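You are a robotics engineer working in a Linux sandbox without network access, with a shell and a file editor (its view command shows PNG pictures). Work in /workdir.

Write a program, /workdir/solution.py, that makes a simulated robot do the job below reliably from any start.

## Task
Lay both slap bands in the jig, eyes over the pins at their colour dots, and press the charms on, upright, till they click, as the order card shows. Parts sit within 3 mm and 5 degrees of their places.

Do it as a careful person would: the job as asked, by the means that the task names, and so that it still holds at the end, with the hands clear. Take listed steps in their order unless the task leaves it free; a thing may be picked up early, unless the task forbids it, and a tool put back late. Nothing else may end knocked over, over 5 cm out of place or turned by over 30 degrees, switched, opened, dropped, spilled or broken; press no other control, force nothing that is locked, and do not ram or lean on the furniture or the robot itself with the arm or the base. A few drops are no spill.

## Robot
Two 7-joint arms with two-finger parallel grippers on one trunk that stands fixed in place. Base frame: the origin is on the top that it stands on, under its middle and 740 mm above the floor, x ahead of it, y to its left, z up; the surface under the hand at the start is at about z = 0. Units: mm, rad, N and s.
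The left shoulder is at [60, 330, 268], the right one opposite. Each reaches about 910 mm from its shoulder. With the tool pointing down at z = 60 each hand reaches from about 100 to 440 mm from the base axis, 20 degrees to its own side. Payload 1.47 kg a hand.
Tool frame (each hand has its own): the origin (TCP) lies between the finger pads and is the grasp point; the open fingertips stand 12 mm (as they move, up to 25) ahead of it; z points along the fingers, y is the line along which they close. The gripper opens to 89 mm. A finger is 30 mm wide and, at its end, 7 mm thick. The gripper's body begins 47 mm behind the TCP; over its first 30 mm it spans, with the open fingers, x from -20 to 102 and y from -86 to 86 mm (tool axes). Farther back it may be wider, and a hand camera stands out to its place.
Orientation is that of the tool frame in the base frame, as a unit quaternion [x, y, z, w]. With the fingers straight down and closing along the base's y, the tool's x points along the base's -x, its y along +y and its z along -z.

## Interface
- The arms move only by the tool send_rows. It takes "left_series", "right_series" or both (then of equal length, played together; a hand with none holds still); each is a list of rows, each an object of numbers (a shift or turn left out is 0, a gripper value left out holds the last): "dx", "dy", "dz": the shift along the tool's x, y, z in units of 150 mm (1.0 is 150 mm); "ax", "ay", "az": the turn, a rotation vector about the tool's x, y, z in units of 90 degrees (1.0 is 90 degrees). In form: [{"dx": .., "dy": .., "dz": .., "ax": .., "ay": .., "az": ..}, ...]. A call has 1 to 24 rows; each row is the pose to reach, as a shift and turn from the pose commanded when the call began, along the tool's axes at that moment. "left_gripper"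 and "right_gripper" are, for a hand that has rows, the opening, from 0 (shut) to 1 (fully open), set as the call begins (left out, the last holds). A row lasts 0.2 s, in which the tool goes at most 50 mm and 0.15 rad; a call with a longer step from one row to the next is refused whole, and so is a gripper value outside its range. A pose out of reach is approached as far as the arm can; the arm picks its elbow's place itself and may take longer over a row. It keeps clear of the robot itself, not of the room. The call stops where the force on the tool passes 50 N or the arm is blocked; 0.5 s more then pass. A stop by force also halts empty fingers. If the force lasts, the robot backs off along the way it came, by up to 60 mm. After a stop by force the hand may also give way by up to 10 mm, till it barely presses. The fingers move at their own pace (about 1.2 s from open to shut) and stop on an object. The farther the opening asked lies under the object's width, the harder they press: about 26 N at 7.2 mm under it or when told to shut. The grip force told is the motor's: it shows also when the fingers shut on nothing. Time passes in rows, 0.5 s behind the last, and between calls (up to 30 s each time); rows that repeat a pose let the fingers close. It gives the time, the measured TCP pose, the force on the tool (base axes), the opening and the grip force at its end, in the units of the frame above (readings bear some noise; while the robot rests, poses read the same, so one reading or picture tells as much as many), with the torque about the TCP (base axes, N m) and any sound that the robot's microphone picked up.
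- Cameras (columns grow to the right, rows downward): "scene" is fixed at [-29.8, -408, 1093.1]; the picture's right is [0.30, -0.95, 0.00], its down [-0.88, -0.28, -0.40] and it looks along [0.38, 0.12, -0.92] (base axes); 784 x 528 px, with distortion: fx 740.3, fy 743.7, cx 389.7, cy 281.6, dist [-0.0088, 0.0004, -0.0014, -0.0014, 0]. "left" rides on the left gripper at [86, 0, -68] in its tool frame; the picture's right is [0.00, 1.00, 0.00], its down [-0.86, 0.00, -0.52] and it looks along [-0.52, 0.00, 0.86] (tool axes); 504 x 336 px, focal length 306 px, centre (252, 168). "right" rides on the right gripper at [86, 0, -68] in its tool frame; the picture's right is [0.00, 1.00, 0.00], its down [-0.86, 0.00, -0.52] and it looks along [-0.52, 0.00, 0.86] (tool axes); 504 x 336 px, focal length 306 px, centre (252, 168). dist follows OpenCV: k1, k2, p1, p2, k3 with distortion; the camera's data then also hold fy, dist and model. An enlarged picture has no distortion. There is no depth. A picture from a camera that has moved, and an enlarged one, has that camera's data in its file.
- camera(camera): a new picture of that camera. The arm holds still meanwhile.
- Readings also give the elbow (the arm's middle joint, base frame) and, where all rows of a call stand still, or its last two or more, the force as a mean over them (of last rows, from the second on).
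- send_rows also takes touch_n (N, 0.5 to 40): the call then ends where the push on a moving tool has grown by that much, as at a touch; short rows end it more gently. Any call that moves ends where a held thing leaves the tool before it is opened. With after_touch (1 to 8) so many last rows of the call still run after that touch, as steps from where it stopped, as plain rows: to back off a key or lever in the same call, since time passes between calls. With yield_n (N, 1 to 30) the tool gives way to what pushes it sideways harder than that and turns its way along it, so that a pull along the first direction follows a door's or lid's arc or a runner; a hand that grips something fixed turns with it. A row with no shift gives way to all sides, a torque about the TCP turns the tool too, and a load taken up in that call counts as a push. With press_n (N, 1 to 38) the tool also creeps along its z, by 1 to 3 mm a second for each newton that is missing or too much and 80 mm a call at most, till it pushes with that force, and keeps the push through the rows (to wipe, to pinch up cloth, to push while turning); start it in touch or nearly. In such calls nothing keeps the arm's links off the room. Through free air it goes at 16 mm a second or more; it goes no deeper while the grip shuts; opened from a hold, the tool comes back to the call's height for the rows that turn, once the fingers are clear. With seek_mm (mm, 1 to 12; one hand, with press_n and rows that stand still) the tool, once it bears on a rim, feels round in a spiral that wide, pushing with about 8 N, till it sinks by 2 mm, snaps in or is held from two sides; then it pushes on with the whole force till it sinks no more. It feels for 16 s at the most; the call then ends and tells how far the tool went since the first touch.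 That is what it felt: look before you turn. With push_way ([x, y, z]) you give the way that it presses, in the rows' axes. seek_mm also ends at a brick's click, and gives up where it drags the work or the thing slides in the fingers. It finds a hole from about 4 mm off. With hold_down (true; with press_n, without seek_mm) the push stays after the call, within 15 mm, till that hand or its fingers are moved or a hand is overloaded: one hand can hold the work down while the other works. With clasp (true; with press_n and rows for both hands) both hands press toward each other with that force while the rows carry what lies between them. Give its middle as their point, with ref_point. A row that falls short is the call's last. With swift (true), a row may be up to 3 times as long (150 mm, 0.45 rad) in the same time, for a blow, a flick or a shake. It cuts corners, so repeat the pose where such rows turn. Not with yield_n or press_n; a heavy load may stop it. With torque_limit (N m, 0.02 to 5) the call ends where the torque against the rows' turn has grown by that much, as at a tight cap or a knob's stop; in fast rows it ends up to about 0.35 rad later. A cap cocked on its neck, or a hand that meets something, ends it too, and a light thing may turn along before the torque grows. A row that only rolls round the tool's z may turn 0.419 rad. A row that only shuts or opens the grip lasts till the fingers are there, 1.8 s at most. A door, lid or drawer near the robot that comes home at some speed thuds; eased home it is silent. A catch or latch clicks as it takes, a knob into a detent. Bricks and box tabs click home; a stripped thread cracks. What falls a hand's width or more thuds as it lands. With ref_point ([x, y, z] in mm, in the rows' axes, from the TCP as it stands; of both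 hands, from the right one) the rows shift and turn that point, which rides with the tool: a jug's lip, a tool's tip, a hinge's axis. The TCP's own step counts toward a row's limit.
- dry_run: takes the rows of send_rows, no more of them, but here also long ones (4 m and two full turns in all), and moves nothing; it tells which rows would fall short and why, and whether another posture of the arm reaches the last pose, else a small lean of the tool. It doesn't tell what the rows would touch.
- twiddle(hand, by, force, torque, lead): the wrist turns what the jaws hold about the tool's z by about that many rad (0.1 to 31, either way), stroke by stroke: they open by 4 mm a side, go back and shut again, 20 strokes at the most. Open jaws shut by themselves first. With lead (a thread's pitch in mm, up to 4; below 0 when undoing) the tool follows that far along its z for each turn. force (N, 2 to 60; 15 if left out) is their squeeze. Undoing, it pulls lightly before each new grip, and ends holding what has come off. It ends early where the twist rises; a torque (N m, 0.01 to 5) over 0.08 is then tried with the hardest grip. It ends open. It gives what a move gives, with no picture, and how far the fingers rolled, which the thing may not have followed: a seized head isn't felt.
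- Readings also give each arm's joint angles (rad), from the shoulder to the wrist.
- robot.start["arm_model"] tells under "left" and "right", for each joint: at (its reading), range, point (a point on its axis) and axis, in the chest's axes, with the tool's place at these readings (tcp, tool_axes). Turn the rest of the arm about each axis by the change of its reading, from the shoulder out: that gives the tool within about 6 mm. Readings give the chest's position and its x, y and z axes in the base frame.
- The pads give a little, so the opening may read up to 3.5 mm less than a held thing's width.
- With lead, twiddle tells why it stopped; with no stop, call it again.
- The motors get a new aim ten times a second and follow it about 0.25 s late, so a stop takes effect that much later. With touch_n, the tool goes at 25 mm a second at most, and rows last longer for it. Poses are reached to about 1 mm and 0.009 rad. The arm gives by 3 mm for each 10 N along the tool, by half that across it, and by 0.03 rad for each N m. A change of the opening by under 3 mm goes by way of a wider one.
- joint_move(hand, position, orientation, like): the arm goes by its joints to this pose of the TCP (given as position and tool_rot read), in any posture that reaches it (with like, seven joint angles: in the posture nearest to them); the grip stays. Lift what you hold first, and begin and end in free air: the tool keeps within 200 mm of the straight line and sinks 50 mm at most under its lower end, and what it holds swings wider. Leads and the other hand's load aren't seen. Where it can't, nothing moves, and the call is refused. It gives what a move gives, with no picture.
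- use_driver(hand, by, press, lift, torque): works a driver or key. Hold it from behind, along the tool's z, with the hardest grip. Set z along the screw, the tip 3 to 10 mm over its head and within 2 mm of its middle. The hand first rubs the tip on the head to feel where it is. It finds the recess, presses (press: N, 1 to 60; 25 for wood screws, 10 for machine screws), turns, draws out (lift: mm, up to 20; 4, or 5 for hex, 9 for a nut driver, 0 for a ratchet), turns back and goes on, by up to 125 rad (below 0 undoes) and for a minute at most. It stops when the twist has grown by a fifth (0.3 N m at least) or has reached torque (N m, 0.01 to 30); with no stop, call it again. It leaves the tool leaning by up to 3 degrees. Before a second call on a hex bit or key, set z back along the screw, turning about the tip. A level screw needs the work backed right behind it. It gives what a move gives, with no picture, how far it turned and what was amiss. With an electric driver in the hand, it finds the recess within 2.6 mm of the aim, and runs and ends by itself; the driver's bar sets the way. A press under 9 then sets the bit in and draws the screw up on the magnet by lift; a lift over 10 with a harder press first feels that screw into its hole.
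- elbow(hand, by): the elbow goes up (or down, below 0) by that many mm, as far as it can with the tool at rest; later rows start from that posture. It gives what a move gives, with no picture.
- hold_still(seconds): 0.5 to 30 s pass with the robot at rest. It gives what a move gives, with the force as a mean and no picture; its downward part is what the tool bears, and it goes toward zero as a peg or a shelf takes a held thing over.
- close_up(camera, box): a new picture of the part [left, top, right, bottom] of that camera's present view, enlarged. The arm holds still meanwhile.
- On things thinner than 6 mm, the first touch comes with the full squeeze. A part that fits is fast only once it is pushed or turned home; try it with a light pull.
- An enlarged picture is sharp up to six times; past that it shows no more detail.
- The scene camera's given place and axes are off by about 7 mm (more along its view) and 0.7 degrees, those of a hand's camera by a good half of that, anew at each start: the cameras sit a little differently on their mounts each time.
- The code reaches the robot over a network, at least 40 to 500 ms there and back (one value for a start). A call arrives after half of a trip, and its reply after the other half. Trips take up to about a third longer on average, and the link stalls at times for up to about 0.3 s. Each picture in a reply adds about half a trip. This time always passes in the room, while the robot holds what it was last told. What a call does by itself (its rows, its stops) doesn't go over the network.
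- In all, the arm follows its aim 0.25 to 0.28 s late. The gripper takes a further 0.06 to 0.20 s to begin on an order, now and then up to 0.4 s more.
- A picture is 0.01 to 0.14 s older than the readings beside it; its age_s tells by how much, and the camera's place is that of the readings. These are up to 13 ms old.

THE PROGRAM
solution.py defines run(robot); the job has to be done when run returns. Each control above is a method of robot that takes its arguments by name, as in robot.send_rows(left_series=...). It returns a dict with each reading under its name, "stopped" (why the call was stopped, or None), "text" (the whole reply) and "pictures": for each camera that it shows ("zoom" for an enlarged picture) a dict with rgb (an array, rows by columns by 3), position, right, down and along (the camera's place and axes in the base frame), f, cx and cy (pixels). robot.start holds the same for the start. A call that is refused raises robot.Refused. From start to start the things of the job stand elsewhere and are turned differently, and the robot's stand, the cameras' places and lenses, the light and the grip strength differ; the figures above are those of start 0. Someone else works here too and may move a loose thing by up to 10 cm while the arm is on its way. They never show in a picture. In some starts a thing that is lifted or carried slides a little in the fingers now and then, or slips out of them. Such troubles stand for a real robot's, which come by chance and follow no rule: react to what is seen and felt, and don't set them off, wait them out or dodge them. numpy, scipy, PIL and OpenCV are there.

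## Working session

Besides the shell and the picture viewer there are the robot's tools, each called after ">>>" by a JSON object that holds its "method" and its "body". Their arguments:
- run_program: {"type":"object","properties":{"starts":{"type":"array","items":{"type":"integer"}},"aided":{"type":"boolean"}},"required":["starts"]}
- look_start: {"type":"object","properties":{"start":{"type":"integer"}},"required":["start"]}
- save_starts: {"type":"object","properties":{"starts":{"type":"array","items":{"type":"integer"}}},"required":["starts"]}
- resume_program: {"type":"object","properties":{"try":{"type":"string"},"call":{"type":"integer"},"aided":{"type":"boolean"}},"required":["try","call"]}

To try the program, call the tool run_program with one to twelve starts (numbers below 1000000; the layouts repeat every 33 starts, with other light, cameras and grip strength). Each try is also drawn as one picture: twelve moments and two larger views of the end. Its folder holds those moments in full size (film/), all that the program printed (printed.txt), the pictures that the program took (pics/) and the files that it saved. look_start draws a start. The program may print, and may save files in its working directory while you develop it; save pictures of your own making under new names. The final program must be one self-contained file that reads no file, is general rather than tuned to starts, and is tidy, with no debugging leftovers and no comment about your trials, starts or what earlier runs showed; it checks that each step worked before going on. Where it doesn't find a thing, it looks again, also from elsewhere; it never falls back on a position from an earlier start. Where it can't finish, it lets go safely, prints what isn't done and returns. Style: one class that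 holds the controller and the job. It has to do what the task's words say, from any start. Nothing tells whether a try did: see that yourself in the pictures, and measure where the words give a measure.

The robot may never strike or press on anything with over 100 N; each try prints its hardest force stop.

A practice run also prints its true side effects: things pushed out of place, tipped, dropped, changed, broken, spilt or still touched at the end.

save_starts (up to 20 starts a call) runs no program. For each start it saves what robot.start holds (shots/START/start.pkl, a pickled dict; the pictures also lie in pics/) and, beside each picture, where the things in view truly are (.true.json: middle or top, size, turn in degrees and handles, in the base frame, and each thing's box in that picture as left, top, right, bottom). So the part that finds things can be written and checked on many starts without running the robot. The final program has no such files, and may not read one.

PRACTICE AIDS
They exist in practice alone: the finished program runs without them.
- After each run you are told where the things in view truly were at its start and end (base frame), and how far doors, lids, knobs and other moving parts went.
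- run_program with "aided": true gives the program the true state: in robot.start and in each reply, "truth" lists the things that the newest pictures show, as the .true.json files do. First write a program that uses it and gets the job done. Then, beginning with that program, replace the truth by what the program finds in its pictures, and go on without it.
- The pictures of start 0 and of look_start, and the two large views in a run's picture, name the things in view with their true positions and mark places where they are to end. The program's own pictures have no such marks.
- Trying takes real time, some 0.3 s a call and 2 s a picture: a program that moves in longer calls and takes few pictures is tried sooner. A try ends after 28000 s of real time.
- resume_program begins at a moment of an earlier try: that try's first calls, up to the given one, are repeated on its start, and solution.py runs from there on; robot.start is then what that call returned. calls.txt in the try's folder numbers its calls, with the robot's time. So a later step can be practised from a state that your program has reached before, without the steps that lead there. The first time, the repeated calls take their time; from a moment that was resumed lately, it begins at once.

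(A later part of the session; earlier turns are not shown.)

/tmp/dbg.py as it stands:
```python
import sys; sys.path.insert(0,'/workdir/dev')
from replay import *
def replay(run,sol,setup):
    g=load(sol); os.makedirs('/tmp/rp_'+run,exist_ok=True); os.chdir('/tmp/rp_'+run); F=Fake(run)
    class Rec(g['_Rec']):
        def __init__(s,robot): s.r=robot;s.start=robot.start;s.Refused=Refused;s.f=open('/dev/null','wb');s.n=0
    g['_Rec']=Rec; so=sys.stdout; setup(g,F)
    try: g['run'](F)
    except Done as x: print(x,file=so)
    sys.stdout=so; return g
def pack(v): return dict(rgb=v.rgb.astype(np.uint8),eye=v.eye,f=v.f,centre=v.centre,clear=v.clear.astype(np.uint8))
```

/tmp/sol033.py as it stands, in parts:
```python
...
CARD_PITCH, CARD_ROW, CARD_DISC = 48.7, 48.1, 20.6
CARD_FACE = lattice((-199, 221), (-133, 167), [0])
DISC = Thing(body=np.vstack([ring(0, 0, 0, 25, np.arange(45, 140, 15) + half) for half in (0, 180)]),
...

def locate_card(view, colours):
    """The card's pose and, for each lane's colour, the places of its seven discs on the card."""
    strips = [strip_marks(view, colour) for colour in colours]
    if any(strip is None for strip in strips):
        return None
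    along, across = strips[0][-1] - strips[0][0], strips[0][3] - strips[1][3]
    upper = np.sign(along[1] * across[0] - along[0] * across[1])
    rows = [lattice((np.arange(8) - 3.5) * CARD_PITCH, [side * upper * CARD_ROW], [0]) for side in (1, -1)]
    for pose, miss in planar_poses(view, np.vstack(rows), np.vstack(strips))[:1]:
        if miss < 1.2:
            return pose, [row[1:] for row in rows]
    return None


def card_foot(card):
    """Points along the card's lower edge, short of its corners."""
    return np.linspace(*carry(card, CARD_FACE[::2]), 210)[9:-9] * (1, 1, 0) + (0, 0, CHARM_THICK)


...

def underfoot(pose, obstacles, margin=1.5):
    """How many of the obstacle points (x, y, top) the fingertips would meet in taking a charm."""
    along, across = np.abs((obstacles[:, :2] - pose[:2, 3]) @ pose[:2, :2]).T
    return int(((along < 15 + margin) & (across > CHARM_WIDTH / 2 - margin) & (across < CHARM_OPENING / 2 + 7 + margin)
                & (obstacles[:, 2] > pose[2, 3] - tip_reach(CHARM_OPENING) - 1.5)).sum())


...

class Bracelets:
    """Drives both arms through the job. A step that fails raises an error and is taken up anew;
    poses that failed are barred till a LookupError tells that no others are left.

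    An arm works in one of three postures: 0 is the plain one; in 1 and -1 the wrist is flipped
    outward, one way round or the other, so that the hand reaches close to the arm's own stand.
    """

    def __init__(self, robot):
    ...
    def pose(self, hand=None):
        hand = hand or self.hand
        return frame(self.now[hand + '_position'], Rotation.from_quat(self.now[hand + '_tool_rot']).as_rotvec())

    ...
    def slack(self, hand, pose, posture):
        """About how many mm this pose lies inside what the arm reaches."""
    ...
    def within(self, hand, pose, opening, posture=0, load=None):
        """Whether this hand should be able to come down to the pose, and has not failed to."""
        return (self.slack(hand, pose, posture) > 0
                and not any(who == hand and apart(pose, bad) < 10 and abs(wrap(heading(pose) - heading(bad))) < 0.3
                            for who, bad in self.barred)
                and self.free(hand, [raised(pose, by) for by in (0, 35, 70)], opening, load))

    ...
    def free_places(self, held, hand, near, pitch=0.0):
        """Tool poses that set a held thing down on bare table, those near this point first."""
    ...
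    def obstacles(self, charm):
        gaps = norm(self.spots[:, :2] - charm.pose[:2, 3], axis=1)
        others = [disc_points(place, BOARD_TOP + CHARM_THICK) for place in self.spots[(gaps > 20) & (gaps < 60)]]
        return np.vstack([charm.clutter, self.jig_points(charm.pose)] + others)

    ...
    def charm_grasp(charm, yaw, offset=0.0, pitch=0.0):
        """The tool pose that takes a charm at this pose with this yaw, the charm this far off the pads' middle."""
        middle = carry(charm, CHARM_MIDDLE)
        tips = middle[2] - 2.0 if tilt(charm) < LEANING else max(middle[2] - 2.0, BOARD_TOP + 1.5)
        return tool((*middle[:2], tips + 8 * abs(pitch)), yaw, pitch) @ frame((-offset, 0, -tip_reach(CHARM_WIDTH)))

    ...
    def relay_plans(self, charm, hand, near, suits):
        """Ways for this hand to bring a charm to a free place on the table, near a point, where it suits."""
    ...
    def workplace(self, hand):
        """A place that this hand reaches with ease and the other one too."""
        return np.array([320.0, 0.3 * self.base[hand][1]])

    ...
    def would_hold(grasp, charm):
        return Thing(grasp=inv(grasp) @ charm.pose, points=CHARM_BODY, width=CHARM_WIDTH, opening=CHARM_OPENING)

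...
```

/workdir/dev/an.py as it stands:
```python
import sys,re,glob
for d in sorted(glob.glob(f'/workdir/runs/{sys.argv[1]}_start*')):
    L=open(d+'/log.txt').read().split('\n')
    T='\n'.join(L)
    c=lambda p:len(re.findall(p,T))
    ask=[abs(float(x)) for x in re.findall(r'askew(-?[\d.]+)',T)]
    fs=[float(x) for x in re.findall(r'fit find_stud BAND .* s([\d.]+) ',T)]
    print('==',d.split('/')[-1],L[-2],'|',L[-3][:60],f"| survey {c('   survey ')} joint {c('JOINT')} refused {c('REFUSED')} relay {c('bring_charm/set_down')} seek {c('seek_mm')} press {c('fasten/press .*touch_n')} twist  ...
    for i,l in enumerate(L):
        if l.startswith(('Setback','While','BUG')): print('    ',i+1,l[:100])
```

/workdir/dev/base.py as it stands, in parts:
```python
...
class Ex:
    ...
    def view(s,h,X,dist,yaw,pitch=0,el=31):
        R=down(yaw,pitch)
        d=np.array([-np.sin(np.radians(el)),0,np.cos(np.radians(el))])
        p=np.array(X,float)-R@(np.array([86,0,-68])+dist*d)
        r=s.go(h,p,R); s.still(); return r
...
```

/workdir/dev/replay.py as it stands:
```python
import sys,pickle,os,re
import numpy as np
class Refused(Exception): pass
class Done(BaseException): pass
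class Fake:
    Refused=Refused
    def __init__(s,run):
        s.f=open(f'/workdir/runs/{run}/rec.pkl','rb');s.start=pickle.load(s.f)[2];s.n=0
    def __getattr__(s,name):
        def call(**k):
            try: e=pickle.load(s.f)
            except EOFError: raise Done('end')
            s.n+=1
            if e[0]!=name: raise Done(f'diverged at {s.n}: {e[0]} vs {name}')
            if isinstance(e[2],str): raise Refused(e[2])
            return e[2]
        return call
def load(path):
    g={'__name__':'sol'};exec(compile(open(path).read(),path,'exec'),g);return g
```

>>> {"method": "run_program", "body": {"starts": [217,222,223,143,214,231,232,233,234,235]}}

```text
start 217: the program ran to its end; ended at 740 s after 651 calls; force stops 0; side effects: none; picture: runs/033_start217/film.png
truly, at the start (base frame, mm): band jig middle [307.0, -114.0, 14.0], turned -178.0 degrees; slap band middle [236.0, 296.0, 18.0], turned -85.0 degrees; slap band middle [200.0, -369.0, 18.0], turned -101.0 degrees; heart charm middle [525.0, -443.0, 5.0], turned 136.0 degrees; star charm middle [329.0, 239.0, 12.0], turned -44.0 degrees; letter r charm middle [523.0, 244.0, 5.0], turned 5.0 degrees; order card middle [622.0, -22.0, 133.0], turned -86.0 degrees; letter e charm middle [407.0, -264.0, 12.0], turned -67.0 degrees; letter p charm middle [381.0, 199.0, 12.0], turned -37.0 degrees; beading board middle [358.0, -357.0, 4.0], turned -103.0 degrees; beading board middle [353.0, 250.0, 4.0], turned -90.0 degrees; band rest middle [200.0, -369.0, 8.0], turned -101.0 degrees; bead dish middle [568.0, -634.0, 20.0], turned -90.0 degrees; band rest middle [236.0, 296.0, 8.0], turned -85.0 degrees; bead dish middle [348.0, -628.0, 20.0], turned -90.0 degrees
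truly, at the end (base frame, mm): band jig middle [307.0, -114.0, 14.0], turned -178.0 degrees; slap band middle [308.0, -150.0, 22.0], turned -178.0 degrees; slap band middle [306.0, -79.0, 22.0], turned -178.0 degrees; heart charm middle [216.0, -153.0, 28.0], turned -179.0 degrees; letter a charm middle [272.0, -151.0, 28.0], turned -177.0 degrees; letter m charm middle [300.0, -151.0, 28.0], turned -179.0 degrees; letter n charm middle [244.0, -152.0, 28.0], turned 1.0 degrees; star charm middle [214.0, -81.0, 28.0], turned -106.0 degrees; letter r charm middle [326.0, -78.0, 28.0], turned -178.0 degrees; letter v charm middle [270.0, -80.0, 28.0], turned -178.0 degrees; letter o charm middle [242.0, -81.0, 28.0], turned 2.0 degrees; bead dish middle [348.0, -628.0, 20.0], turned -90.0 degrees; bead dish middle [308.0, 516.0, 20.0], turned -90.0 degrees; bead dish middle [328.0, -934.0, 20.0], turned -90.0 degrees
Setback: the move ended early: out of reach
Setback: no way to the next pose
Setback: no way to the next pose
Setback: no way to the next pose
Both bands are laid and all charms are on.
real 1042 sim 740.2

start 222: the program ran to its end; ended at 768 s after 801 calls; force stops 0; side effects: none; picture: runs/033_start222/film.png
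truly, at the start (base frame, mm): band jig middle [323.0, -167.0, 14.0], turned -19.0 degrees; slap band middle [192.0, 132.0, 18.0], turned -52.0 degrees; slap band middle [198.0, -452.0, 18.0], turned -113.0 degrees; heart charm middle [501.0, -545.0, 5.0], turned -163.0 degrees; letter m charm middle [437.0, 200.0, 5.0], turned 70.0 degrees; letter a charm middle [477.0, -491.0, 5.0], turned -173.0 degrees; letter m charm middle [384.0, 212.0, 12.0], turned 170.0 degrees; letter a charm middle [290.0, -497.0, 9.0], turned -151.0 degrees; letter n charm middle [400.0, 10.0, 12.0], turned -115.0 degrees; heart charm middle [453.0, -448.0, 5.0], turned 50.0 degrees; star charm middle [321.0, 130.0, 12.0], turned -58.0 degrees; letter b charm middle [398.0, -650.0, 5.0], turned 172.0 degrees; letter r charm middle [467.0, 31.0, 5.0], turned 74.0 degrees; letter a charm middle [325.0, -450.0, 12.0], turned -68.0 degrees; letter v charm middle [327.0, 208.0, 12.0], turned -11.0 degrees; letter o charm middle [358.0, -413.0, 12.0], turned -89.0 degrees
truly, at the end (base frame, mm): band jig middle [323.0, -167.0, 14.0], turned -19.0 degrees; slap band middle [335.0, -133.0, 22.0], turned -20.0 degrees; slap band middle [311.0, -202.0, 22.0], turned -19.0 degrees; heart charm middle [263.0, -108.0, 28.0], turned -20.0 degrees; letter m charm middle [289.0, -117.0, 28.0], turned -20.0 degrees; letter a charm middle [368.0, -145.0, 28.0], turned -19.0 degrees; letter m charm middle [342.0, -136.0, 28.0], turned -20.0 degrees; letter a charm middle [316.0, -127.0, 28.0], turned -19.0 degrees; letter n charm middle [395.0, -155.0, 28.0], turned 161.0 degrees; heart charm middle [421.0, -164.0, 28.0], turned -20.0 degrees; star charm middle [398.0, -232.0, 28.0], turned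 -91.0 degrees; letter b charm middle [266.0, -186.0, 28.0], turned -19.0 degrees; letter r charm middle [292.0, -195.0, 28.0], turned -19.0 degrees; letter a charm middle [319.0, -204.0, 28.0], turned -20.0 degrees; letter v charm middle [345.0, -213.0, 28.0], turned -19.0 degrees; letter o charm middle [371.0, -223.0, 28.0], turned -19.0 degrees
Setback: the thing slipped out of the fingers
Setback: the thing is not in the fingers
Setback: the thing slipped out of the fingers
Setback: the thing is not in the fingers
Both bands are laid and all charms are on.
real 1118 sim 768.5

start 223: the program ran to its end; ended at 764 s after 621 calls; force stops 0; side effects: none; picture: runs/033_start223/film.png
truly, at the start (base frame, mm): band jig middle [253.0, -141.0, 14.0], turned 166.0 degrees; slap band middle [191.0, 163.0, 18.0], turned -109.0 degrees; slap band middle [163.0, -457.0, 18.0], turned -100.0 degrees; heart charm middle [501.0, -570.0, 5.0], turned 22.0 degrees; letter m charm middle [405.0, 316.0, 5.0], turned -12.0 degrees; letter a charm middle [509.0, -501.0, 5.0], turned 159.0 degrees; letter m charm middle [408.0, 203.0, 12.0], turned -71.0 degrees; letter a charm middle [326.0, -501.0, 12.0], turned -72.0 degrees; letter n charm middle [440.0, 29.0, 5.0], turned 48.0 degrees; heart charm middle [473.0, -390.0, 5.0], turned 60.0 degrees; star charm middle [287.0, 116.0, 8.0], turned -63.0 degrees; letter b charm middle [226.0, -609.0, 5.0], turned -92.0 degrees; letter r charm middle [399.0, 143.0, 12.0], turned 50.0 degrees; letter a charm middle [325.0, -450.0, 12.0], turned -68.0 degrees; letter v charm middle [340.0, 232.0, 12.0], turned -165.0 degrees; letter o charm middle [290.0, -400.0, 9.0], turned 133.0 degrees
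truly, at the end (base frame, mm): band jig middle [253.0, -141.0, 14.0], turned 166.0 degrees; slap band middle [245.0, -176.0, 22.0], turned 167.0 degrees; slap band middle [261.0, -106.0, 22.0], turned 166.0 degrees; heart charm middle [319.0, -194.0, 28.0], turned 166.0 degrees; letter m charm middle [292.0, -187.0, 28.0], turned 166.0 degrees; letter a charm middle [210.0, -168.0, 28.0], turned 166.0 degrees; letter m charm middle [237.0, -174.0, 28.0], turned 166.0 degrees; letter a charm middle [264.0, -181.0, 28.0], turned 166.0 degrees; letter n charm middle [183.0, -161.0, 28.0], turned -13.0 degrees; heart charm middle [155.0, -155.0, 28.0], turned 168.0 degrees; star charm middle [171.0, -85.0, 28.0], turned 94.0 degrees; letter b charm middle [307.0, -118.0, 28.0], turned 166.0 degrees; letter r charm middle [280.0, -111.0, 28.0], turned 167.0 degrees; letter a charm middle [253.0, -104.0, 28.0], turned 167.0 degrees; letter v charm middle [226.0, -98.0, 28.0], turned 167.0 degrees; letter o charm middle [199.0, -91.0, 28.0], turned 168.0 degrees
Setback: the thing slipped out of the fingers
Both bands are laid and all charms are on.
real 1063 sim 764.0

start 143: the program ran to its end; ended at 687 s after 591 calls; force stops 0; side effects: none; picture: runs/033_start143/film.png
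truly, at the start (base frame, mm): band jig middle [303.0, -250.0, 14.0], turned -90.0 degrees; slap band middle [146.0, -23.0, 18.0], turned -110.0 degrees; slap band middle [134.0, -531.0, 18.0], turned -110.0 degrees; heart charm middle [455.0, -719.0, 5.0], turned 61.0 degrees; letter m charm middle [577.0, 70.0, 5.0], turned 154.0 degrees; letter a charm middle [362.0, -608.0, 12.0], turned -32.0 degrees; letter m charm middle [507.0, 55.0, 5.0], turned 76.0 degrees; letter a charm middle [285.0, -594.0, 12.0], turned 17.0 degrees; letter n charm middle [442.0, -109.0, 5.0], turned 94.0 degrees; heart charm middle [432.0, -377.0, 5.0], turned -132.0 degrees; star charm middle [312.0, 52.0, 12.0], turned 30.0 degrees; letter b charm middle [292.0, -646.0, 12.0], turned -25.0 degrees; letter r charm middle [512.0, 97.0, 5.0], turned 94.0 degrees; letter a charm middle [300.0, -522.0, 12.0], turned -173.0 degrees; letter v charm middle [345.0, 137.0, 12.0], turned -178.0 degrees; letter o charm middle [252.0, -477.0, 5.0], turned 148.0 degrees
truly, at the end (base frame, mm): band jig middle [303.0, -250.0, 14.0], turned -90.0 degrees; slap band middle [339.0, -250.0, 22.0], turned -90.0 degrees; slap band middle [267.0, -250.0, 22.0], turned -90.0 degrees; heart charm middle [339.0, -342.0, 28.0], turned -91.0 degrees; letter m charm middle [339.0, -202.0, 28.0], turned -90.0 degrees; letter a charm middle [267.0, -258.0, 28.0], turned -90.0 degrees; letter m charm middle [339.0, -258.0, 28.0], turned -90.0 degrees; letter a charm middle [339.0, -286.0, 28.0], turned -90.0 degrees; letter n charm middle [339.0, -314.0, 28.0], turned 90.0 degrees; heart charm middle [339.0, -174.0, 28.0], turned -90.0 degrees; star charm middle [267.0, -174.0, 28.0], turned -18.0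 degrees; letter b charm middle [267.0, -202.0, 28.0], turned -90.0 degrees; letter r charm middle [267.0, -230.0, 28.0], turned -91.0 degrees; letter a charm middle [339.0, -230.0, 28.0], turned -90.0 degrees; letter v charm middle [267.0, -286.0, 28.0], turned -90.0 degrees; letter o charm middle [267.0, -314.0, 28.0], turned -89.0 degrees
Setback: the thing is not in the fingers
Both bands are laid and all charms are on.
real 965 sim 687.4

start 214: the program ran to its end; ended at 778 s after 653 calls; force stops 0; side effects: none; picture: runs/033_start214/film.png
truly, at the start (base frame, mm): band jig middle [283.0, 221.0, 14.0], turned 7.0 degrees; slap band middle [222.0, 488.0, 18.0], turned -93.0 degrees; slap band middle [195.0, -53.0, 18.0], turned -90.0 degrees; heart charm middle [489.0, -222.0, 5.0], turned -105.0 degrees; letter m charm middle [470.0, 630.0, 5.0], turned 98.0 degrees; letter a charm middle [466.0, -63.0, 5.0], turned 106.0 degrees; letter m charm middle [509.0, 530.0, 5.0], turned 149.0 degrees; letter a charm middle [290.0, -119.0, 9.0], turned 5.0 degrees; letter n charm middle [408.0, 453.0, 12.0], turned 71.0 degrees; heart charm middle [514.0, 0.0, 5.0], turned 172.0 degrees; star charm middle [315.0, 563.0, 12.0], turned -55.0 degrees; letter b charm middle [273.0, -277.0, 5.0], turned 106.0 degrees; letter r charm middle [370.0, 568.0, 12.0], turned -40.0 degrees; letter a charm middle [325.0, -50.0, 12.0], turned -68.0 degrees; letter v charm middle [281.0, 573.0, 10.0], turned -132.0 degrees; letter o charm middle [290.0, 5.0, 9.0], turned 120.0 degrees
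truly, at the end (base frame, mm): band jig middle [283.0, 221.0, 14.0], turned 7.0 degrees; slap band middle [279.0, 256.0, 22.0], turned 7.0 degrees; slap band middle [287.0, 185.0, 22.0], turned 7.0 degrees; heart charm middle [370.0, 268.0, 28.0], turned 8.0 degrees; letter m charm middle [287.0, 257.0, 28.0], turned 7.0 degrees; letter a charm middle [295.0, 186.0, 28.0], turned 7.0 degrees; letter m charm middle [232.0, 250.0, 28.0], turned 7.0 degrees; letter a charm middle [315.0, 261.0, 28.0], turned 7.0 degrees; letter n charm middle [343.0, 264.0, 28.0], turned 7.0 degrees; heart charm middle [204.0, 247.0, 28.0], turned 7.0 degrees; star charm middle [212.0, 175.0, 28.0], turned -65.0 degrees; letter b charm middle [240.0, 179.0, 28.0], turned 9.0 degrees; letter r charm middle [268.0, 183.0, 28.0], turned 7.0 degrees; letter a charm middle [259.0, 254.0, 28.0], turned 8.0 degrees; letter v charm middle [323.0, 190.0, 28.0], turned 7.0 degrees; letter o charm middle [351.0, 193.0, 28.0], turned 7.0 degrees

Both bands are laid and all charms are on.
real 1079 sim 777.5

start 231: the program ran to its end; ended at 971 s after 683 calls; force stops 0; side effects: none; picture: runs/033_start231/film.png
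truly, at the start (base frame, mm): band jig middle [260.0, -245.0, 14.0], turned 75.0 degrees; slap band middle [161.0, 47.0, 18.0], turned -62.0 degrees; slap band middle [219.0, -533.0, 18.0], turned -95.0 degrees; heart charm middle [395.0, -645.0, 12.0], turned 155.0 degrees; letter m charm middle [425.0, 218.0, 5.0], turned 164.0 degrees; letter a charm middle [452.0, -532.0, 5.0], turned 85.0 degrees; letter m charm middle [509.0, 39.0, 5.0], turned -138.0 degrees; letter a charm middle [291.0, -609.0, 10.0], turned 85.0 degrees; letter n charm middle [469.0, -144.0, 5.0], turned -148.0 degrees; heart charm middle [392.0, -505.0, 12.0], turned 10.0 degrees; star charm middle [308.0, 62.0, 12.0], turned 27.0 degrees; letter b charm middle [267.0, -713.0, 5.0], turned -75.0 degrees; letter r charm middle [459.0, -58.0, 5.0], turned 96.0 degrees; letter a charm middle [280.0, -535.0, 5.0], turned -83.0 degrees; letter v charm middle [326.0, 102.0, 12.0], turned -64.0 degrees; letter o charm middle [326.0, -498.0, 12.0], turned -45.0 degrees
truly, at the end (base frame, mm): band jig middle [260.0, -245.0, 14.0], turned 75.0 degrees; slap band middle [225.0, -235.0, 22.0], turned 75.0 degrees; slap band middle [295.0, -254.0, 22.0], turned 75.0 degrees; heart charm middle [250.0, -146.0, 28.0], turned 76.0 degrees; letter m charm middle [227.0, -227.0, 28.0], turned 75.0 degrees; letter a charm middle [297.0, -247.0, 28.0], turned 75.0 degrees; letter m charm middle [212.0, -281.0, 28.0], turned 74.0 degrees; letter a charm middle [235.0, -200.0, 28.0], turned 75.0 degrees; letter n charm middle [242.0, -173.0, 28.0], turned -106.0 degrees; heart charm middle [205.0, -308.0, 28.0], turned 74.0 degrees; star charm middle [275.0, -328.0, 28.0], turned 3.0 degrees; letter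 b charm middle [283.0, -301.0, 28.0], turned 75.0 degrees; letter r charm middle [290.0, -274.0, 28.0], turned 75.0 degrees; letter a charm middle [220.0, -254.0, 28.0], turned 75.0 degrees; letter v charm middle [305.0, -220.0, 28.0], turned 74.0 degrees; letter o charm middle [312.0, -193.0, 28.0], turned 76.0 degrees
Setback: no way to the next pose
Setback: no way to the next pose
Both bands are laid and all charms are on.
real 1228 sim 971.0

start 232: the program ran to its end; ended at 823 s after 688 calls; force stops 0; side effects: none; picture: runs/033_start232/film.png
truly, at the start (base frame, mm): band jig middle [279.0, -133.0, 14.0], turned -173.0 degrees; slap band middle [215.0, 153.0, 18.0], turned -69.0 degrees; slap band middle [182.0, -408.0, 18.0], turned -83.0 degrees; heart charm middle [483.0, -634.0, 5.0], turned 14.0 degrees; letter m charm middle [437.0, 268.0, 5.0], turned -10.0 degrees; letter a charm middle [400.0, -567.0, 12.0], turned 117.0 degrees; letter m charm middle [410.0, 322.0, 5.0], turned -43.0 degrees; letter a charm middle [351.0, -511.0, 12.0], turned -63.0 degrees; letter n charm middle [485.0, 44.0, 5.0], turned 161.0 degrees; heart charm middle [408.0, -406.0, 12.0], turned -74.0 degrees; star charm middle [312.0, 160.0, 12.0], turned -179.0 degrees; letter b charm middle [235.0, -608.0, 5.0], turned -163.0 degrees; letter r charm middle [601.0, 89.0, 5.0], turned 8.0 degrees; letter a charm middle [342.0, -461.0, 12.0], turned -59.0 degrees; letter v charm middle [359.0, 254.0, 12.0], turned -86.0 degrees; letter o charm middle [352.0, -407.0, 12.0], turned -57.0 degrees
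truly, at the end (base frame, mm): band jig middle [277.0, -135.0, 14.0], turned -175.0 degrees; slap band middle [280.0, -170.0, 22.0], turned -175.0 degrees; slap band middle [274.0, -99.0, 22.0], turned -175.0 degrees; heart charm middle [356.0, -164.0, 28.0], turned -174.0 degrees; letter m charm middle [272.0, -171.0, 28.0], turned -175.0 degrees; letter a charm middle [244.0, -173.0, 28.0], turned -176.0 degrees; letter m charm middle [328.0, -166.0, 28.0], turned -175.0 degrees; letter a charm middle [300.0, -169.0, 28.0], turned -176.0 degrees; letter n charm middle [216.0, -175.0, 28.0], turned -175.0 degrees; heart charm middle [188.0, -178.0, 28.0], turned -176.0 degrees; star charm middle [182.0, -107.0, 28.0], turned 112.0 degrees; letter b charm middle [322.0, -95.0, 28.0], turned -176.0 degrees; letter r charm middle [294.0, -98.0, 28.0], turned -175.0 degrees; letter a charm middle [266.0, -100.0, 28.0], turned -174.0 degrees; letter v charm middle [238.0, -102.0, 28.0], turned -175.0 degrees; letter o charm middle [210.0, -104.0, 28.0], turned 5.0 degrees
Setback: the thing slipped out of the fingers
Setback: the thing slipped out of the fingers
Both bands are laid and all charms are on.
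real 1131 sim 822.8

start 233: the program ran to its end; ended at 800 s after 607 calls; force stops 0; side effects: none; picture: runs/033_start233/film.png
truly, at the start (base frame, mm): band jig middle [283.0, -198.0, 14.0], turned -13.0 degrees; slap band middle [183.0, 34.0, 18.0], turned -56.0 degrees; slap band middle [164.0, -562.0, 18.0], turned -100.0 degrees; heart charm middle [464.0, -588.0, 5.0], turned 30.0 degrees; letter m charm middle [294.0, 233.0, 5.0], turned 154.0 degrees; letter a charm middle [353.0, -588.0, 12.0], turned 73.0 degrees; letter m charm middle [518.0, 95.0, 5.0], turned -109.0 degrees; letter a charm middle [283.0, -577.0, 12.0], turned -5.0 degrees; letter n charm middle [447.0, -46.0, 5.0], turned -79.0 degrees; heart charm middle [470.0, -465.0, 5.0], turned 128.0 degrees; star charm middle [325.0, 50.0, 12.0], turned -59.0 degrees; letter b charm middle [168.0, -717.0, 5.0], turned -88.0 degrees; letter r charm middle [408.0, 55.0, 12.0], turned -104.0 degrees; letter a charm middle [309.0, -535.0, 12.0], turned -66.0 degrees; letter v charm middle [298.0, 118.0, 12.0], turned 105.0 degrees; letter o charm middle [285.0, -459.0, 12.0], turned 45.0 degrees
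truly, at the end (base frame, mm): band jig middle [283.0, -198.0, 14.0], turned -13.0 degrees; slap band middle [292.0, -163.0, 22.0], turned -13.0 degrees; slap band middle [274.0, -233.0, 22.0], turned -13.0 degrees; heart charm middle [381.0, -184.0, 28.0], turned -14.0 degrees; letter m charm middle [299.0, -165.0, 28.0], turned -13.0 degrees; letter a charm middle [272.0, -158.0, 28.0], turned -14.0 degrees; letter m charm middle [245.0, -152.0, 28.0], turned -13.0 degrees; letter a charm middle [327.0, -171.0, 28.0], turned -13.0 degrees; letter n charm middle [354.0, -178.0, 28.0], turned -14.0 degrees; heart charm middle [218.0, -146.0, 28.0], turned -13.0 degrees; star charm middle [364.0, -254.0, 28.0], turned -85.0 degrees; letter b charm middle [228.0, -222.0, 28.0], turned -13.0 degrees; letter r charm middle [255.0, -229.0, 28.0], turned -11.0 degrees; letter a charm middle [282.0, -235.0, 28.0], turned -12.0 degrees; letter v charm middle [309.0, -241.0, 28.0], turned -13.0 degrees; letter o charm middle [337.0, -248.0, 28.0], turned 167.0 degrees
Setback: a charm had to be drawn into the open first
Both bands are laid and all charms are on.
real 1082 sim 800.4

start 234: the program ran to its end; ended at 708 s after 594 calls; force stops 0; side effects: none; picture: runs/033_start234/film.png
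truly, at the start (base frame, mm): band jig middle [321.0, 292.0, 14.0], turned -173.0 degrees; slap band middle [169.0, 520.0, 18.0], turned -79.0 degrees; slap band middle [172.0, -1.0, 18.0], turned -125.0 degrees; heart charm middle [441.0, -155.0, 5.0], turned -1.0 degrees; letter m charm middle [488.0, 658.0, 5.0], turned -40.0 degrees; letter a charm middle [375.0, -102.0, 12.0], turned -27.0 degrees; letter m charm middle [337.0, 699.0, 5.0], turned -160.0 degrees; letter a charm middle [311.0, -134.0, 12.0], turned 121.0 degrees; letter n charm middle [458.0, 458.0, 5.0], turned -155.0 degrees; heart charm middle [553.0, 36.0, 5.0], turned -38.0 degrees; star charm middle [316.0, 531.0, 12.0], turned -58.0 degrees; letter b charm middle [327.0, -220.0, 5.0], turned -122.0 degrees; letter r charm middle [452.0, 519.0, 5.0], turned 138.0 degrees; letter a charm middle [317.0, -54.0, 12.0], turned -66.0 degrees; letter v charm middle [287.0, 596.0, 12.0], turned 53.0 degrees; letter o charm middle [289.0, -1.0, 12.0], turned -87.0 degrees
truly, at the end (base frame, mm): band jig middle [319.0, 294.0, 14.0], turned -173.0 degrees; slap band middle [315.0, 330.0, 22.0], turned -173.0 degrees; letter m charm middle [316.0, 258.0, 28.0], turned -173.0 degrees; letter m charm middle [372.0, 265.0, 28.0], turned -173.0 degrees; letter n charm middle [261.0, 251.0, 28.0], turned -173.0 degrees; heart charm middle [233.0, 247.0, 28.0], turned -172.0 degrees; star charm middle [390.0, 339.0, 28.0], turned -101.0 degrees; letter r charm middle [335.0, 332.0, 28.0], turned -173.0 degrees; letter v charm middle [279.0, 326.0, 28.0], turned -173.0 degrees; letter o charm middle [252.0, 322.0, 28.0], turned -174.0 degrees; star charm middle [224.0, 319.0, 28.0], turned -173.0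 degrees; bead dish middle [308.0, 816.0, 20.0], turned -90.0 degrees; band rest middle [169.0, 520.0, 8.0], turned -79.0 degrees; bead dish middle [328.0, -634.0, 20.0], turned -90.0 degrees; closing bar middle [388.0, -800.0, 19.0], turned -90.0 degrees; small parts board middle [388.0, -800.0, 8.0], turned -90.0 degrees

Both bands are laid and all charms are on.
real 1015 sim 708.4

start 235: the program ran to its end; ended at 794 s after 641 calls; force stops 0; side effects: none; picture: runs/033_start235/film.png
truly, at the start (base frame, mm): band jig middle [303.0, -150.0, 14.0], turned -90.0 degrees; slap band middle [112.0, 40.0, 18.0], turned -74.0 degrees; slap band middle [161.0, -449.0, 18.0], turned -93.0 degrees; heart charm middle [444.0, -547.0, 10.0], turned -55.0 degrees; letter a charm middle [428.0, -496.0, 12.0], turned 64.0 degrees; letter m charm middle [454.0, 135.0, 5.0], turned 56.0 degrees; letter a charm middle [321.0, -522.0, 10.0], turned 131.0 degrees; letter n charm middle [471.0, -125.0, 5.0], turned 22.0 degrees; heart charm middle [445.0, -405.0, 9.0], turned -92.0 degrees; star charm middle [322.0, 146.0, 12.0], turned -56.0 degrees; letter a charm middle [354.0, -456.0, 12.0], turned -68.0 degrees; letter o charm middle [285.0, -340.0, 5.0], turned 156.0 degrees; star charm middle [332.0, 33.0, 12.0], turned -134.0 degrees; order card middle [600.0, -135.0, 133.0], turned -91.0 degrees; letter e charm middle [409.0, -354.0, 12.0], turned -54.0 degrees; moon charm middle [409.0, -455.0, 12.0], turned -146.0 degrees
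truly, at the end (base frame, mm): band jig middle [303.0, -150.0, 14.0], turned -90.0 degrees; slap band middle [339.0, -150.0, 22.0], turned -90.0 degrees; slap band middle [267.0, -150.0, 22.0], turned -90.0 degrees; heart charm middle [339.0, -242.0, 28.0], turned -90.0 degrees; letter m charm middle [339.0, -102.0, 28.0], turned -90.0 degrees; letter a charm middle [339.0, -130.0, 28.0], turned -90.0 degrees; letter m charm middle [339.0, -158.0, 28.0], turned -90.0 degrees; letter a charm middle [267.0, -158.0, 28.0], turned -90.0 degrees; letter n charm middle [339.0, -214.0, 28.0], turned 90.0 degrees; heart charm middle [339.0, -74.0, 28.0], turned -89.0 degrees; star charm middle [267.0, -242.0, 28.0], turned -90.0 degrees; letter b charm middle [267.0, -102.0, 28.0], turned -90.0 degrees; letter r charm middle [267.0, -130.0, 28.0], turned -90.0 degrees; letter a charm middle [339.0, -186.0, 28.0], turned -90.0 degrees; letter v charm middle [267.0, -186.0, 28.0], turned -89.0 degrees; letter o charm middle [267.0, -214.0, 28.0], turned -90.0 degrees
Setback: a charm had to be drawn into the open first
Setback: the thing is not in the fingers
Setback: no hand can take this charm to its stud
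Both bands are laid and all charms are on.
real 1066 sim 794.2
```

```bash
cd /workdir; python3 dev/an.py 033 | cut -c1-210; f(){ sed -n "$2,$3p" runs/033_start$1/log.txt | cut -c1-${4:-200}; echo ...; }; for s in 233 235; do n=$(grep -n "plan_charm NONE" runs/033_start$s/log.txt | head -1 | cut -d: -f1); f $s $((n-8)) $((n+26)) 180; done
```

```text
== 033_start143 real 965 sim 687.4 | Both bands are laid and all charms are on. | survey 2 joint 5 refused 0 relay 1 seek 3 press 1 twist 0 bandtry 2 chkF 0 pop 0 minstud 0.4
     422 Setback: the thing is not in the fingers
== 033_start214 real 1079 sim 777.5 | Both bands are laid and all charms are on. | survey 2 joint 7 refused 0 relay 6 seek 6 press 2 twist 0 bandtry 2 chkF 0 pop 0 minstud 0.61
== 033_start217 real 1042 sim 740.2 | Both bands are laid and all charms are on. | survey 2 joint 9 refused 10 relay 1 seek 3 press 1 twist 1 bandtry 4 chkF 0 pop 0 minstud 0.68
     66 Setback: the move ended early: out of reach
     72 Setback: no way to the next pose
     115 Setback: no way to the next pose
     143 Setback: no way to the next pose
== 033_start222 real 1118 sim 768.5 | Both bands are laid and all charms are on. | survey 3 joint 5 refused 0 relay 2 seek 3 press 1 twist 1 bandtry 4 chkF 0 pop 0 minstud 0.82
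     71 Setback: the thing slipped out of the fingers
     82 Setback: the thing is not in the fingers
     509 Setback: the thing slipped out of the fingers
     786 Setback: the thing is not in the fingers
== 033_start223 real 1063 sim 764.0 | Both bands are laid and all charms are on. | survey 2 joint 3 refused 0 relay 3 seek 5 press 2 twist 1 bandtry 3 chkF 0 pop 0 minstud 0.67
     119 Setback: the thing slipped out of the fingers
== 033_start231 real 1228 sim 971.0 | Both bands are laid and all charms are on. | survey 2 joint 12 refused 0 relay 4 seek 8 press 1 twist 1 bandtry 2 chkF 0 pop 0 minstud 0.59
     272 Setback: no way to the next pose
     323 Setback: no way to the next pose
== 033_start232 real 1131 sim 822.8 | Both bands are laid and all charms are on. | survey 2 joint 5 refused 0 relay 0 seek 7 press 2 twist 3 bandtry 6 chkF 0 pop 0 minstud 0.63
     135 Setback: the thing slipped out of the fingers
     607 Setback: the thing slipped out of the fingers
== 033_start233 real 1082 sim 800.4 | Both bands are laid and all charms are on. | survey 2 joint 4 refused 0 relay 0 seek 9 press 1 twist 1 bandtry 4 chkF 0 pop 0 minstud 0.42
     341 Setback: a charm had to be drawn into the open first
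== 033_start234 real 1015 sim 708.4 | Both bands are laid and all charms are on. | survey 2 joint 4 refused 0 relay 0 seek 9 press 1 twist 1 bandtry 4 chkF 0 pop 0 minstud 0.68
== 033_start235 real 1066 sim 794.2 | Both bands are laid and all charms are on. | survey 2 joint 3 refused 0 relay 3 seek 2 press 1 twist 1 bandtry 2 chkF 0 pop 0 minstud 0.75
     281 Setback: a charm had to be drawn into the open first
     724 Setback: the thing is not in the fingers
     731 Setback: no hand can take this charm to its stud
   refit 228.3 -222.2 34.3 y-13.83 t0.7 d[0.1 0.1 1.1] s1.00 like0.99 [1.0, 1.0, 1.0, 1.0, 1.0]
   refit 228.3 -222.2 34.3 y-13.74 t0.7 d[0.2 0.  1.1] s1.00 like0.99 [1.0, 1.0, 1.0, 1.0, 1.0]
   refit 228.3 -222.2 34.3 y-13.87 t0.6 d[0.1 0.1 1.1] s1.00 like0.99 [1.0, 1.0, 1.0, 1.0, 1.0]
   refit 228.3 -222.2 34.3 y-13.70 t0.6 d[ 0.2 -0.   1.1] s1.00 like0.99 [1.0, 1.0, 1.0, 1.0, 1.0]
   refit 228.3 -222.2 34.3 y-13.92 t0.7 d[0.1 0.1 1.1] s1.00 like0.99 [1.0, 1.0, 1.0, 1.0, 1.0]
   refit 228.3 -222.2 34.3 y-13.63 t0.7 d[ 0.2 -0.   1.1] s1.00 like0.99 [1.0, 1.0, 1.0, 1.0, 1.0]
   refit 228.3 -222.2 34.3 y-13.97 t0.7 d[0.1 0.1 1.1] s1.00 like0.99 [1.0, 1.0, 1.0, 1.0, 1.0]
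   measure_on_stud slot8 d5 askew-0.10 off[ 0.3 -0.2] clickedTrue cpu0.1
   plan_charm NONE cpu0.1
#285 t347.6 travel/take_posture R10 [298.8, -495.9, 220.9] F[-0.7, -0.1, 0.7] w32.1  
#286 t352.7 JOINT hover/travel/take_posture right like[-0.6, -0.3, -0.0, 2.4, 0.0, 0.9, 2.0] got[-0.6, -0.6, 0.0, 2.6, 0.0, 1.2, 2.0] 
#288 t356.1 hover/travel R12 [443.5, -42.3, 101.5] F[0.8, -0.7, 0.1] w0.1 {'gripper': 0.01} 
#289 t357.6 bring_charm/rake R3 [447.3, -46.9, 47.7] F[0.0, -0.5, -0.8] w0.1  
#290 t360.4 bring_charm/rake R12 [448.4, -46.4, 34.3] F[0.3, 0.1, 0.6] w0.1 {'touch_n': 3.0} ["stopped in row 10 (right hand): the force on the tool changed by as much as was asked
#291 t364.8 bring_charm/rake R18 [434.1, -83.4, 34.3] F[-0.6, 0.9, 3.7] w0.1 {'press_n': 3.0, 'push_way': [-0.0, -0.0, 1.0]} 
#292 t366.1 rake/rise R3 [433.0, -84.1, 99.4] F[0.2, -0.1, 0.0] w0.1  
   rake 446.9 -45.7 10.0 y100.72 t2.1 cpu1.0
Setback: a charm had to be drawn into the open first
#294 t368.4 search/look_down_on R6 [425.2, -70.1, 255.8] F[0.3, 1.0, -0.2] w88.6 {'gripper': 1.0} 
#295 pic search/look_down_on right [0, 0, 504, 336]
#296 pic search/scan right [197, 106, 288, 167]
   charm 3 439.3 -69.7 8.0 y-78.43 t0.0 s0.994 k0.987 [-0.01 -0.05]
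#297 pic search/scan right [215, 183, 300, 240]
#298 pic search/scan right [303, 13, 402, 79]
   plan_charm d3 left p0 cost1.4 slot5 433.6 -71.5 28.4 y-168.50 t0.0 > 352.3 -183.9 51.4 y-103.49 t0.0 cpu0.0
#300 t375.5 use/park R19 [114.7, -722.1, 302.2] F[-0.2, -0.8, -0.4] w88.6  
#302 t381.3 hover/travel L20 [335.0, 171.0, 157.5] F[-0.5, 0.0, -0.1] w31.7 {'gripper': 0.36} 
#303 t384.0 hover/travel L9 [430.8, -70.5, 100.8] F[-0.5, -0.2, 0.0] w31.7 {'gripper': 0.36} 
#304 pic bring_charm/measure_charm left [165, 110, 333, 222]
   charm 3 441.0 -70.1 8.8 y-78.33 t0.0 s0.994 k0.997 [0.05 0.1 ]
   plan_charm d3 left p0 cost1.4 slot5 434.4 -71.5 28.4 y-168.33 t0.0 > 352.3 -183.9 51.4 y-103.49 t0.0 cpu0.0
#305 t386.7 bring_charm/take L3 [434.7, -74.3, 39.7] F[0.1, -0.3, 0.3] w31.7 {'gripper': 0.36} 
#306 t387.9 take/settle L2 [434.2, -70.9, 42.3] F[0.2, -0.1, 0.0] w31.7  
#307 t389.8 bring_charm/take L6 [433.4, -69.9, 29.0] F[-1.0, 0.1, 0.4] w31.7 {'touch_n': 5.0} 
#308 t391.9 take/grip L1 [433.5, -69.8, 29.3] F[-0.9, -0.9, -0.7] w20.3 {'gripper': 0.13} 
...
#243 pic survey/scan right [119, 0, 203, 56]
#244 pic survey/scan right [82, 52, 166, 108]
#245 pic survey/scan right [84, 95, 168, 151]
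#246 pic survey/scan right [88, 158, 172, 214]
#247 pic survey/scan right [83, 73, 167, 129]
#248 pic survey/scan right [85, 117, 169, 173]
#249 pic survey/scan right [86, 138, 170, 194]
   survey [0, 0, 1, 1, 2, 2, 2, 3, 4, 4, 5, 6, 7, 8] cpu19.9
   plan_charm NONE cpu0.1
#251 t269.4 use/park R20 [124.6, -694.5, 304.9] F[-0.1, 0.1, -0.7] w88.7  
#252 t270.6 use/park R2 [109.6, -719.7, 302.2] F[0.8, 0.4, 0.9] w88.7  
#254 t274.3 hover/travel L10 [472.1, -125.6, 100.6] F[-0.2, 0.8, -0.9] w0.1 {'gripper': 0.01} 
#255 t275.6 bring_charm/rake L3 [470.9, -122.8, 49.0] F[0.4, 0.6, -0.6] w0.1  
#256 t278.3 bring_charm/rake L12 [471.2, -124.4, 34.4] F[-0.9, 0.0, 0.8] w0.1 {'touch_n': 3.0} ["stopped in row 10 (left hand): the force on the tool changed by as much as was aske
#257 t282.6 bring_charm/rake L18 [431.0, -123.9, 34.1] F[1.9, -0.3, 2.7] w0.1 {'press_n': 3.0, 'push_way': [-0.0, -0.0, 1.0]} 
#258 t284.0 rake/rise L3 [429.5, -123.7, 98.4] F[-0.9, 0.7, 1.0] w0.1  
   rake 470.8 -124.1 10.0 y-157.72 t2.7 cpu0.9
Setback: a charm had to be drawn into the open first
#260 t286.2 search/look_down_on L6 [437.0, -111.6, 259.1] F[-0.4, 0.1, 0.1] w88.6 {'gripper': 1.0} 
#261 pic search/look_down_on left [0, 0, 504, 336]
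#262 pic search/scan left [200, 104, 287, 162]
   charm 3 440.4 -122.1 -1.8 y-156.61 t0.0 s0.979 k1.017 [0.77 0.14]
#263 pic search/scan left [342, 47, 433, 109]
#264 pic search/scan left [308, 0, 405, 65]
#265 pic search/scan left [319, 135, 404, 191]
   plan_charm d3 left p0 cost0.0 slot5 438.3 -124.2 28.4 y-156.51 t0.0 > 338.6 -213.9 51.4 y-90.14 t0.0 cpu0.1
#267 t291.4 hover/travel L8 [439.3, -124.6, 98.8] F[0.3, 0.8, -0.6] w32.3 {'gripper': 0.36} 
#268 pic bring_charm/measure_charm left [166, 101, 334, 213]
   charm 3 439.0 -123.8 9.1 y-156.80 t0.0 s0.979 k0.997 [ 0.1  -0.13]
   plan_charm d3 left p0 cost0.0 slot5 438.5 -124.0 28.4 y-156.80 t0.0 > 338.6 -213.9 51.4 y-90.14 t0.0 cpu0.1
#269 t293.3 bring_charm/take L3 [438.6, -124.5, 42.6] F[0.4, -0.4, 0.4] w32.3 {'gripper': 0.36} 
#270 t295.2 bring_charm/take L6 [438.9, -123.7, 28.5] F[-0.6, -0.1, 0.5] w32.3 {'touch_n': 5.0} 
#271 t297.3 take/grip L1 [438.9, -123.7, 28.5] F[-0.1, 0.1, -0.2] w19.9 {'gripper': 0.13} 
#273 t300.9 seat_charm/travel L13 [339.2, -215.3, 98.9] F[-0.2, 0.3, -0.4] w19.9  
#274 pic seat_charm/measure_held left [184, 201, 310, 285]
...
```

```bash
cd /tmp; cat > /tmp/d33.py <<'EOF'
from dbg import *
import sys,pickle
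so=sys.stdout
def setup(g,F):
    B=g['Bracelets'];old=B.rake
    def rake(self,charm):
        np=g['np'];rad=np.radians
        print('charm',g['_six'](charm.pose),'card',np.round(g['carry'](self.card,g['CARD_FACE'])).tolist(),'clutter',len(charm.clutter),'barred',len(self.barred),file=so)
        print('foot dist',g['norm']((g['card_foot'](self.card)-charm.pose[:3,3])[:,:2],axis=1).min(),file=so)
        slots=[s for s in self.slots if s.design is charm.design]
        holds=sorted((h for s in slots for h in self.holds(s)),key=lambda h:h.cost)
        print('holds',[(h.hand,round(h.cost,2),round(np.degrees(g['heading'](h.grasp))),h.posture,h.offset) for h in holds[:12]],len(holds),file=so)
        ob=self.obstacles(charm)
        for yaw in range(0,360,30):
            p=self.charm_grasp(charm.pose,rad(yaw))
            print(yaw,g['underfoot'](p,ob),[(round(self.slack(h,p,0)),self.within(h,p,32,0)) for h in ('left','right')],file=so)
        for hand in ('left','right'):
            print(hand,'any relay',len(list(self.relay_plans(charm,hand,self.workplace(holds[0].hand),lambda m:True))),file=so)
            for plan in list(self.relay_plans(charm,hand,self.workplace(holds[0].hand),lambda m:True))[:3]:
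                print('  ',g['_six'](plan.grasp),'>',g['_six'](plan.release),plan.cost,file=so)
                held=self.would_hold(plan.grasp,charm)
                print('   places',len(list(self.free_places(held,hand,self.workplace(holds[0].hand),plan.pitch))),file=so)
        import os;so.flush();os._exit(0)
    B.rake=rake
replay(sys.argv[1],'/tmp/sol033.py',setup)
EOF
(python3 d33.py 033_start233 2>&1 | tail -30 > o1.txt &  python3 d33.py 033_start235 2>&1 | tail -30 > o2.txt; wait); cat o1.txt o2.txt | cut -c1-330
```

```text
charm 446.9 -45.7 10.0 y100.72 t2.1 card [[474.0, 19.0, 13.0], [632.0, 18.0, 268.0], [476.0, -401.0, 11.0], [634.0, -402.0, 266.0]] clutter 36 barred 0
foot dist 27.39616608891897
holds [('left', np.float64(0.0), -13, 0, 0), ('right', np.float64(0.0), -13, 0, 0), ('left', np.float64(0.0), 167, 0, 0), ('right', np.float64(0.0), 167, 0, 0), ('left', np.float64(0.16), -28, 0, 0), ('right', np.float64(0.16), -28, 0, 0), ('left', np.float64(0.16), 2, 0, 0), ('right', np.float64(0.16), 2, 0, 0), ('left', np.flo
0 0 [(127, False), (135, False)]
30 0 [(95, False), (166, False)]
60 0 [(64, False), (148, False)]
90 0 [(32, False), (117, False)]
120 0 [(1, False), (85, False)]
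150 0 [(-1, np.False_), (54, False)]
180 0 [(31, False), (22, False)]
210 0 [(62, False), (-9, np.False_)]
240 0 [(93, False), (9, False)]
270 0 [(125, False), (41, False)]
300 0 [(156, False), (72, False)]
330 0 [(158, False), (103, False)]
left any relay 0
right any relay 0
charm 470.8 -124.1 10.0 y-157.72 t2.7 card [[496.0, 76.0, 16.0], [650.0, 72.0, 273.0], [496.0, -344.0, 9.0], [651.0, -348.0, 266.0]] clutter 57 barred 0
foot dist 25.162890006691
holds [('left', np.float64(0.0), -90, 0, 0), ('right', np.float64(0.0), -90, 0, 0), ('right', np.float64(0.0), 90, 0, 0), ('left', np.float64(0.14), 90, 0, 0), ('left', np.float64(0.16), -105, 0, 0), ('right', np.float64(0.16), -105, 0, 0), ('left', np.float64(0.16), -75, 0, 0), ('right', np.float64(0.16), -75, 0, 0), ('right', 
0 0 [(88, False), (145, False)]
30 0 [(88, False), (169, False)]
60 0 [(60, False), (138, False)]
90 0 [(28, False), (106, False)]
120 0 [(-3, np.False_), (75, False)]
150 0 [(3, False), (44, False)]
180 0 [(34, False), (12, False)]
210 0 [(66, False), (-12, np.False_)]
240 0 [(88, False), (19, False)]
270 0 [(88, False), (51, False)]
300 0 [(88, False), (82, False)]
330 0 [(88, False), (113, False)]
left any relay 0
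right any relay 0
```

```bash
cd /tmp; cat > /tmp/dcard.py <<'EOF'
from dbg import *
import sys,pickle
so=sys.stdout
def setup(g,F):
    B=g['Bracelets'];old=g['locate_card']
    def lc(view,colours):
        r=old(view,colours)
        if r is not None:
            np=g['np'];c=g['carry'](r[0],g['CARD_FACE']);eye=view.eye[:3,3];low=c[::2].mean(0)
            k=eye[2]/(eye[2]-low[2])
            pickle.dump(dict(view=pack(view),card=r[0]),open(f'/tmp/card_{sys.argv[1]}.pkl','wb'))
            print(sys.argv[1],'low',np.round(c[::2,2],1),'k %.3f'%k,'tilt %.1f'%np.degrees(g['tilt'](r[0])),'mid',np.round(c.mean(0)),'scaled mid',np.round(eye+k*(c.mean(0)-eye)),file=so)
            import os;so.flush();os._exit(0)
        return r
    g['locate_card']=lc
replay(sys.argv[1],sys.argv[2],setup)
EOF
ls /workdir/runs | grep "^033" | xargs -P2 -I{} sh -c 'python3 dcard.py {} /tmp/sol033.py 2>&1 | tail -1' | cut -c1-200
```

```text
033_start143 low [7.1 8.6] k 1.021 tilt 58.8 mid [ 596. -196.  136.] scaled mid [ 604. -197.  131.]
033_start214 low [5.5 7.7] k 1.018 tilt 60.2 mid [591. 275. 137.] scaled mid [597. 276. 132.]
033_start217 low [1.3 3. ] k 1.006 tilt 58.8 mid [603. -22. 130.] scaled mid [605. -22. 129.]
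033_start222 low [3.3 5.2] k 1.011 tilt 59.5 mid [ 613. -189.  134.] scaled mid [ 617. -189.  131.]
033_start223 low [-1.6  1.7] k 1.000 tilt 58.7 mid [606. -47. 128.] scaled mid [606. -47. 128.]
033_start231 low [-2.3 -1.5] k 0.995 tilt 60.3 mid [ 624. -243.  128.] scaled mid [ 622. -243.  130.]
033_start232 low [1.6 3.4] k 1.007 tilt 59.4 mid [ 552. -210.  132.] scaled mid [ 554. -210.  130.]
033_start233 low [13.1 10.7] k 1.032 tilt 58.2 mid [ 554. -191.  139.] scaled mid [ 564. -191.  132.]
033_start235 low [15.5  9.3] k 1.034 tilt 59.0 mid [ 573. -136.  141.] scaled mid [ 585. -136.  133.]
033_start234 low [ 5.1 11.6] k 1.022 tilt 59.2 mid [592. 365. 137.] scaled mid [600. 365. 132.]
```

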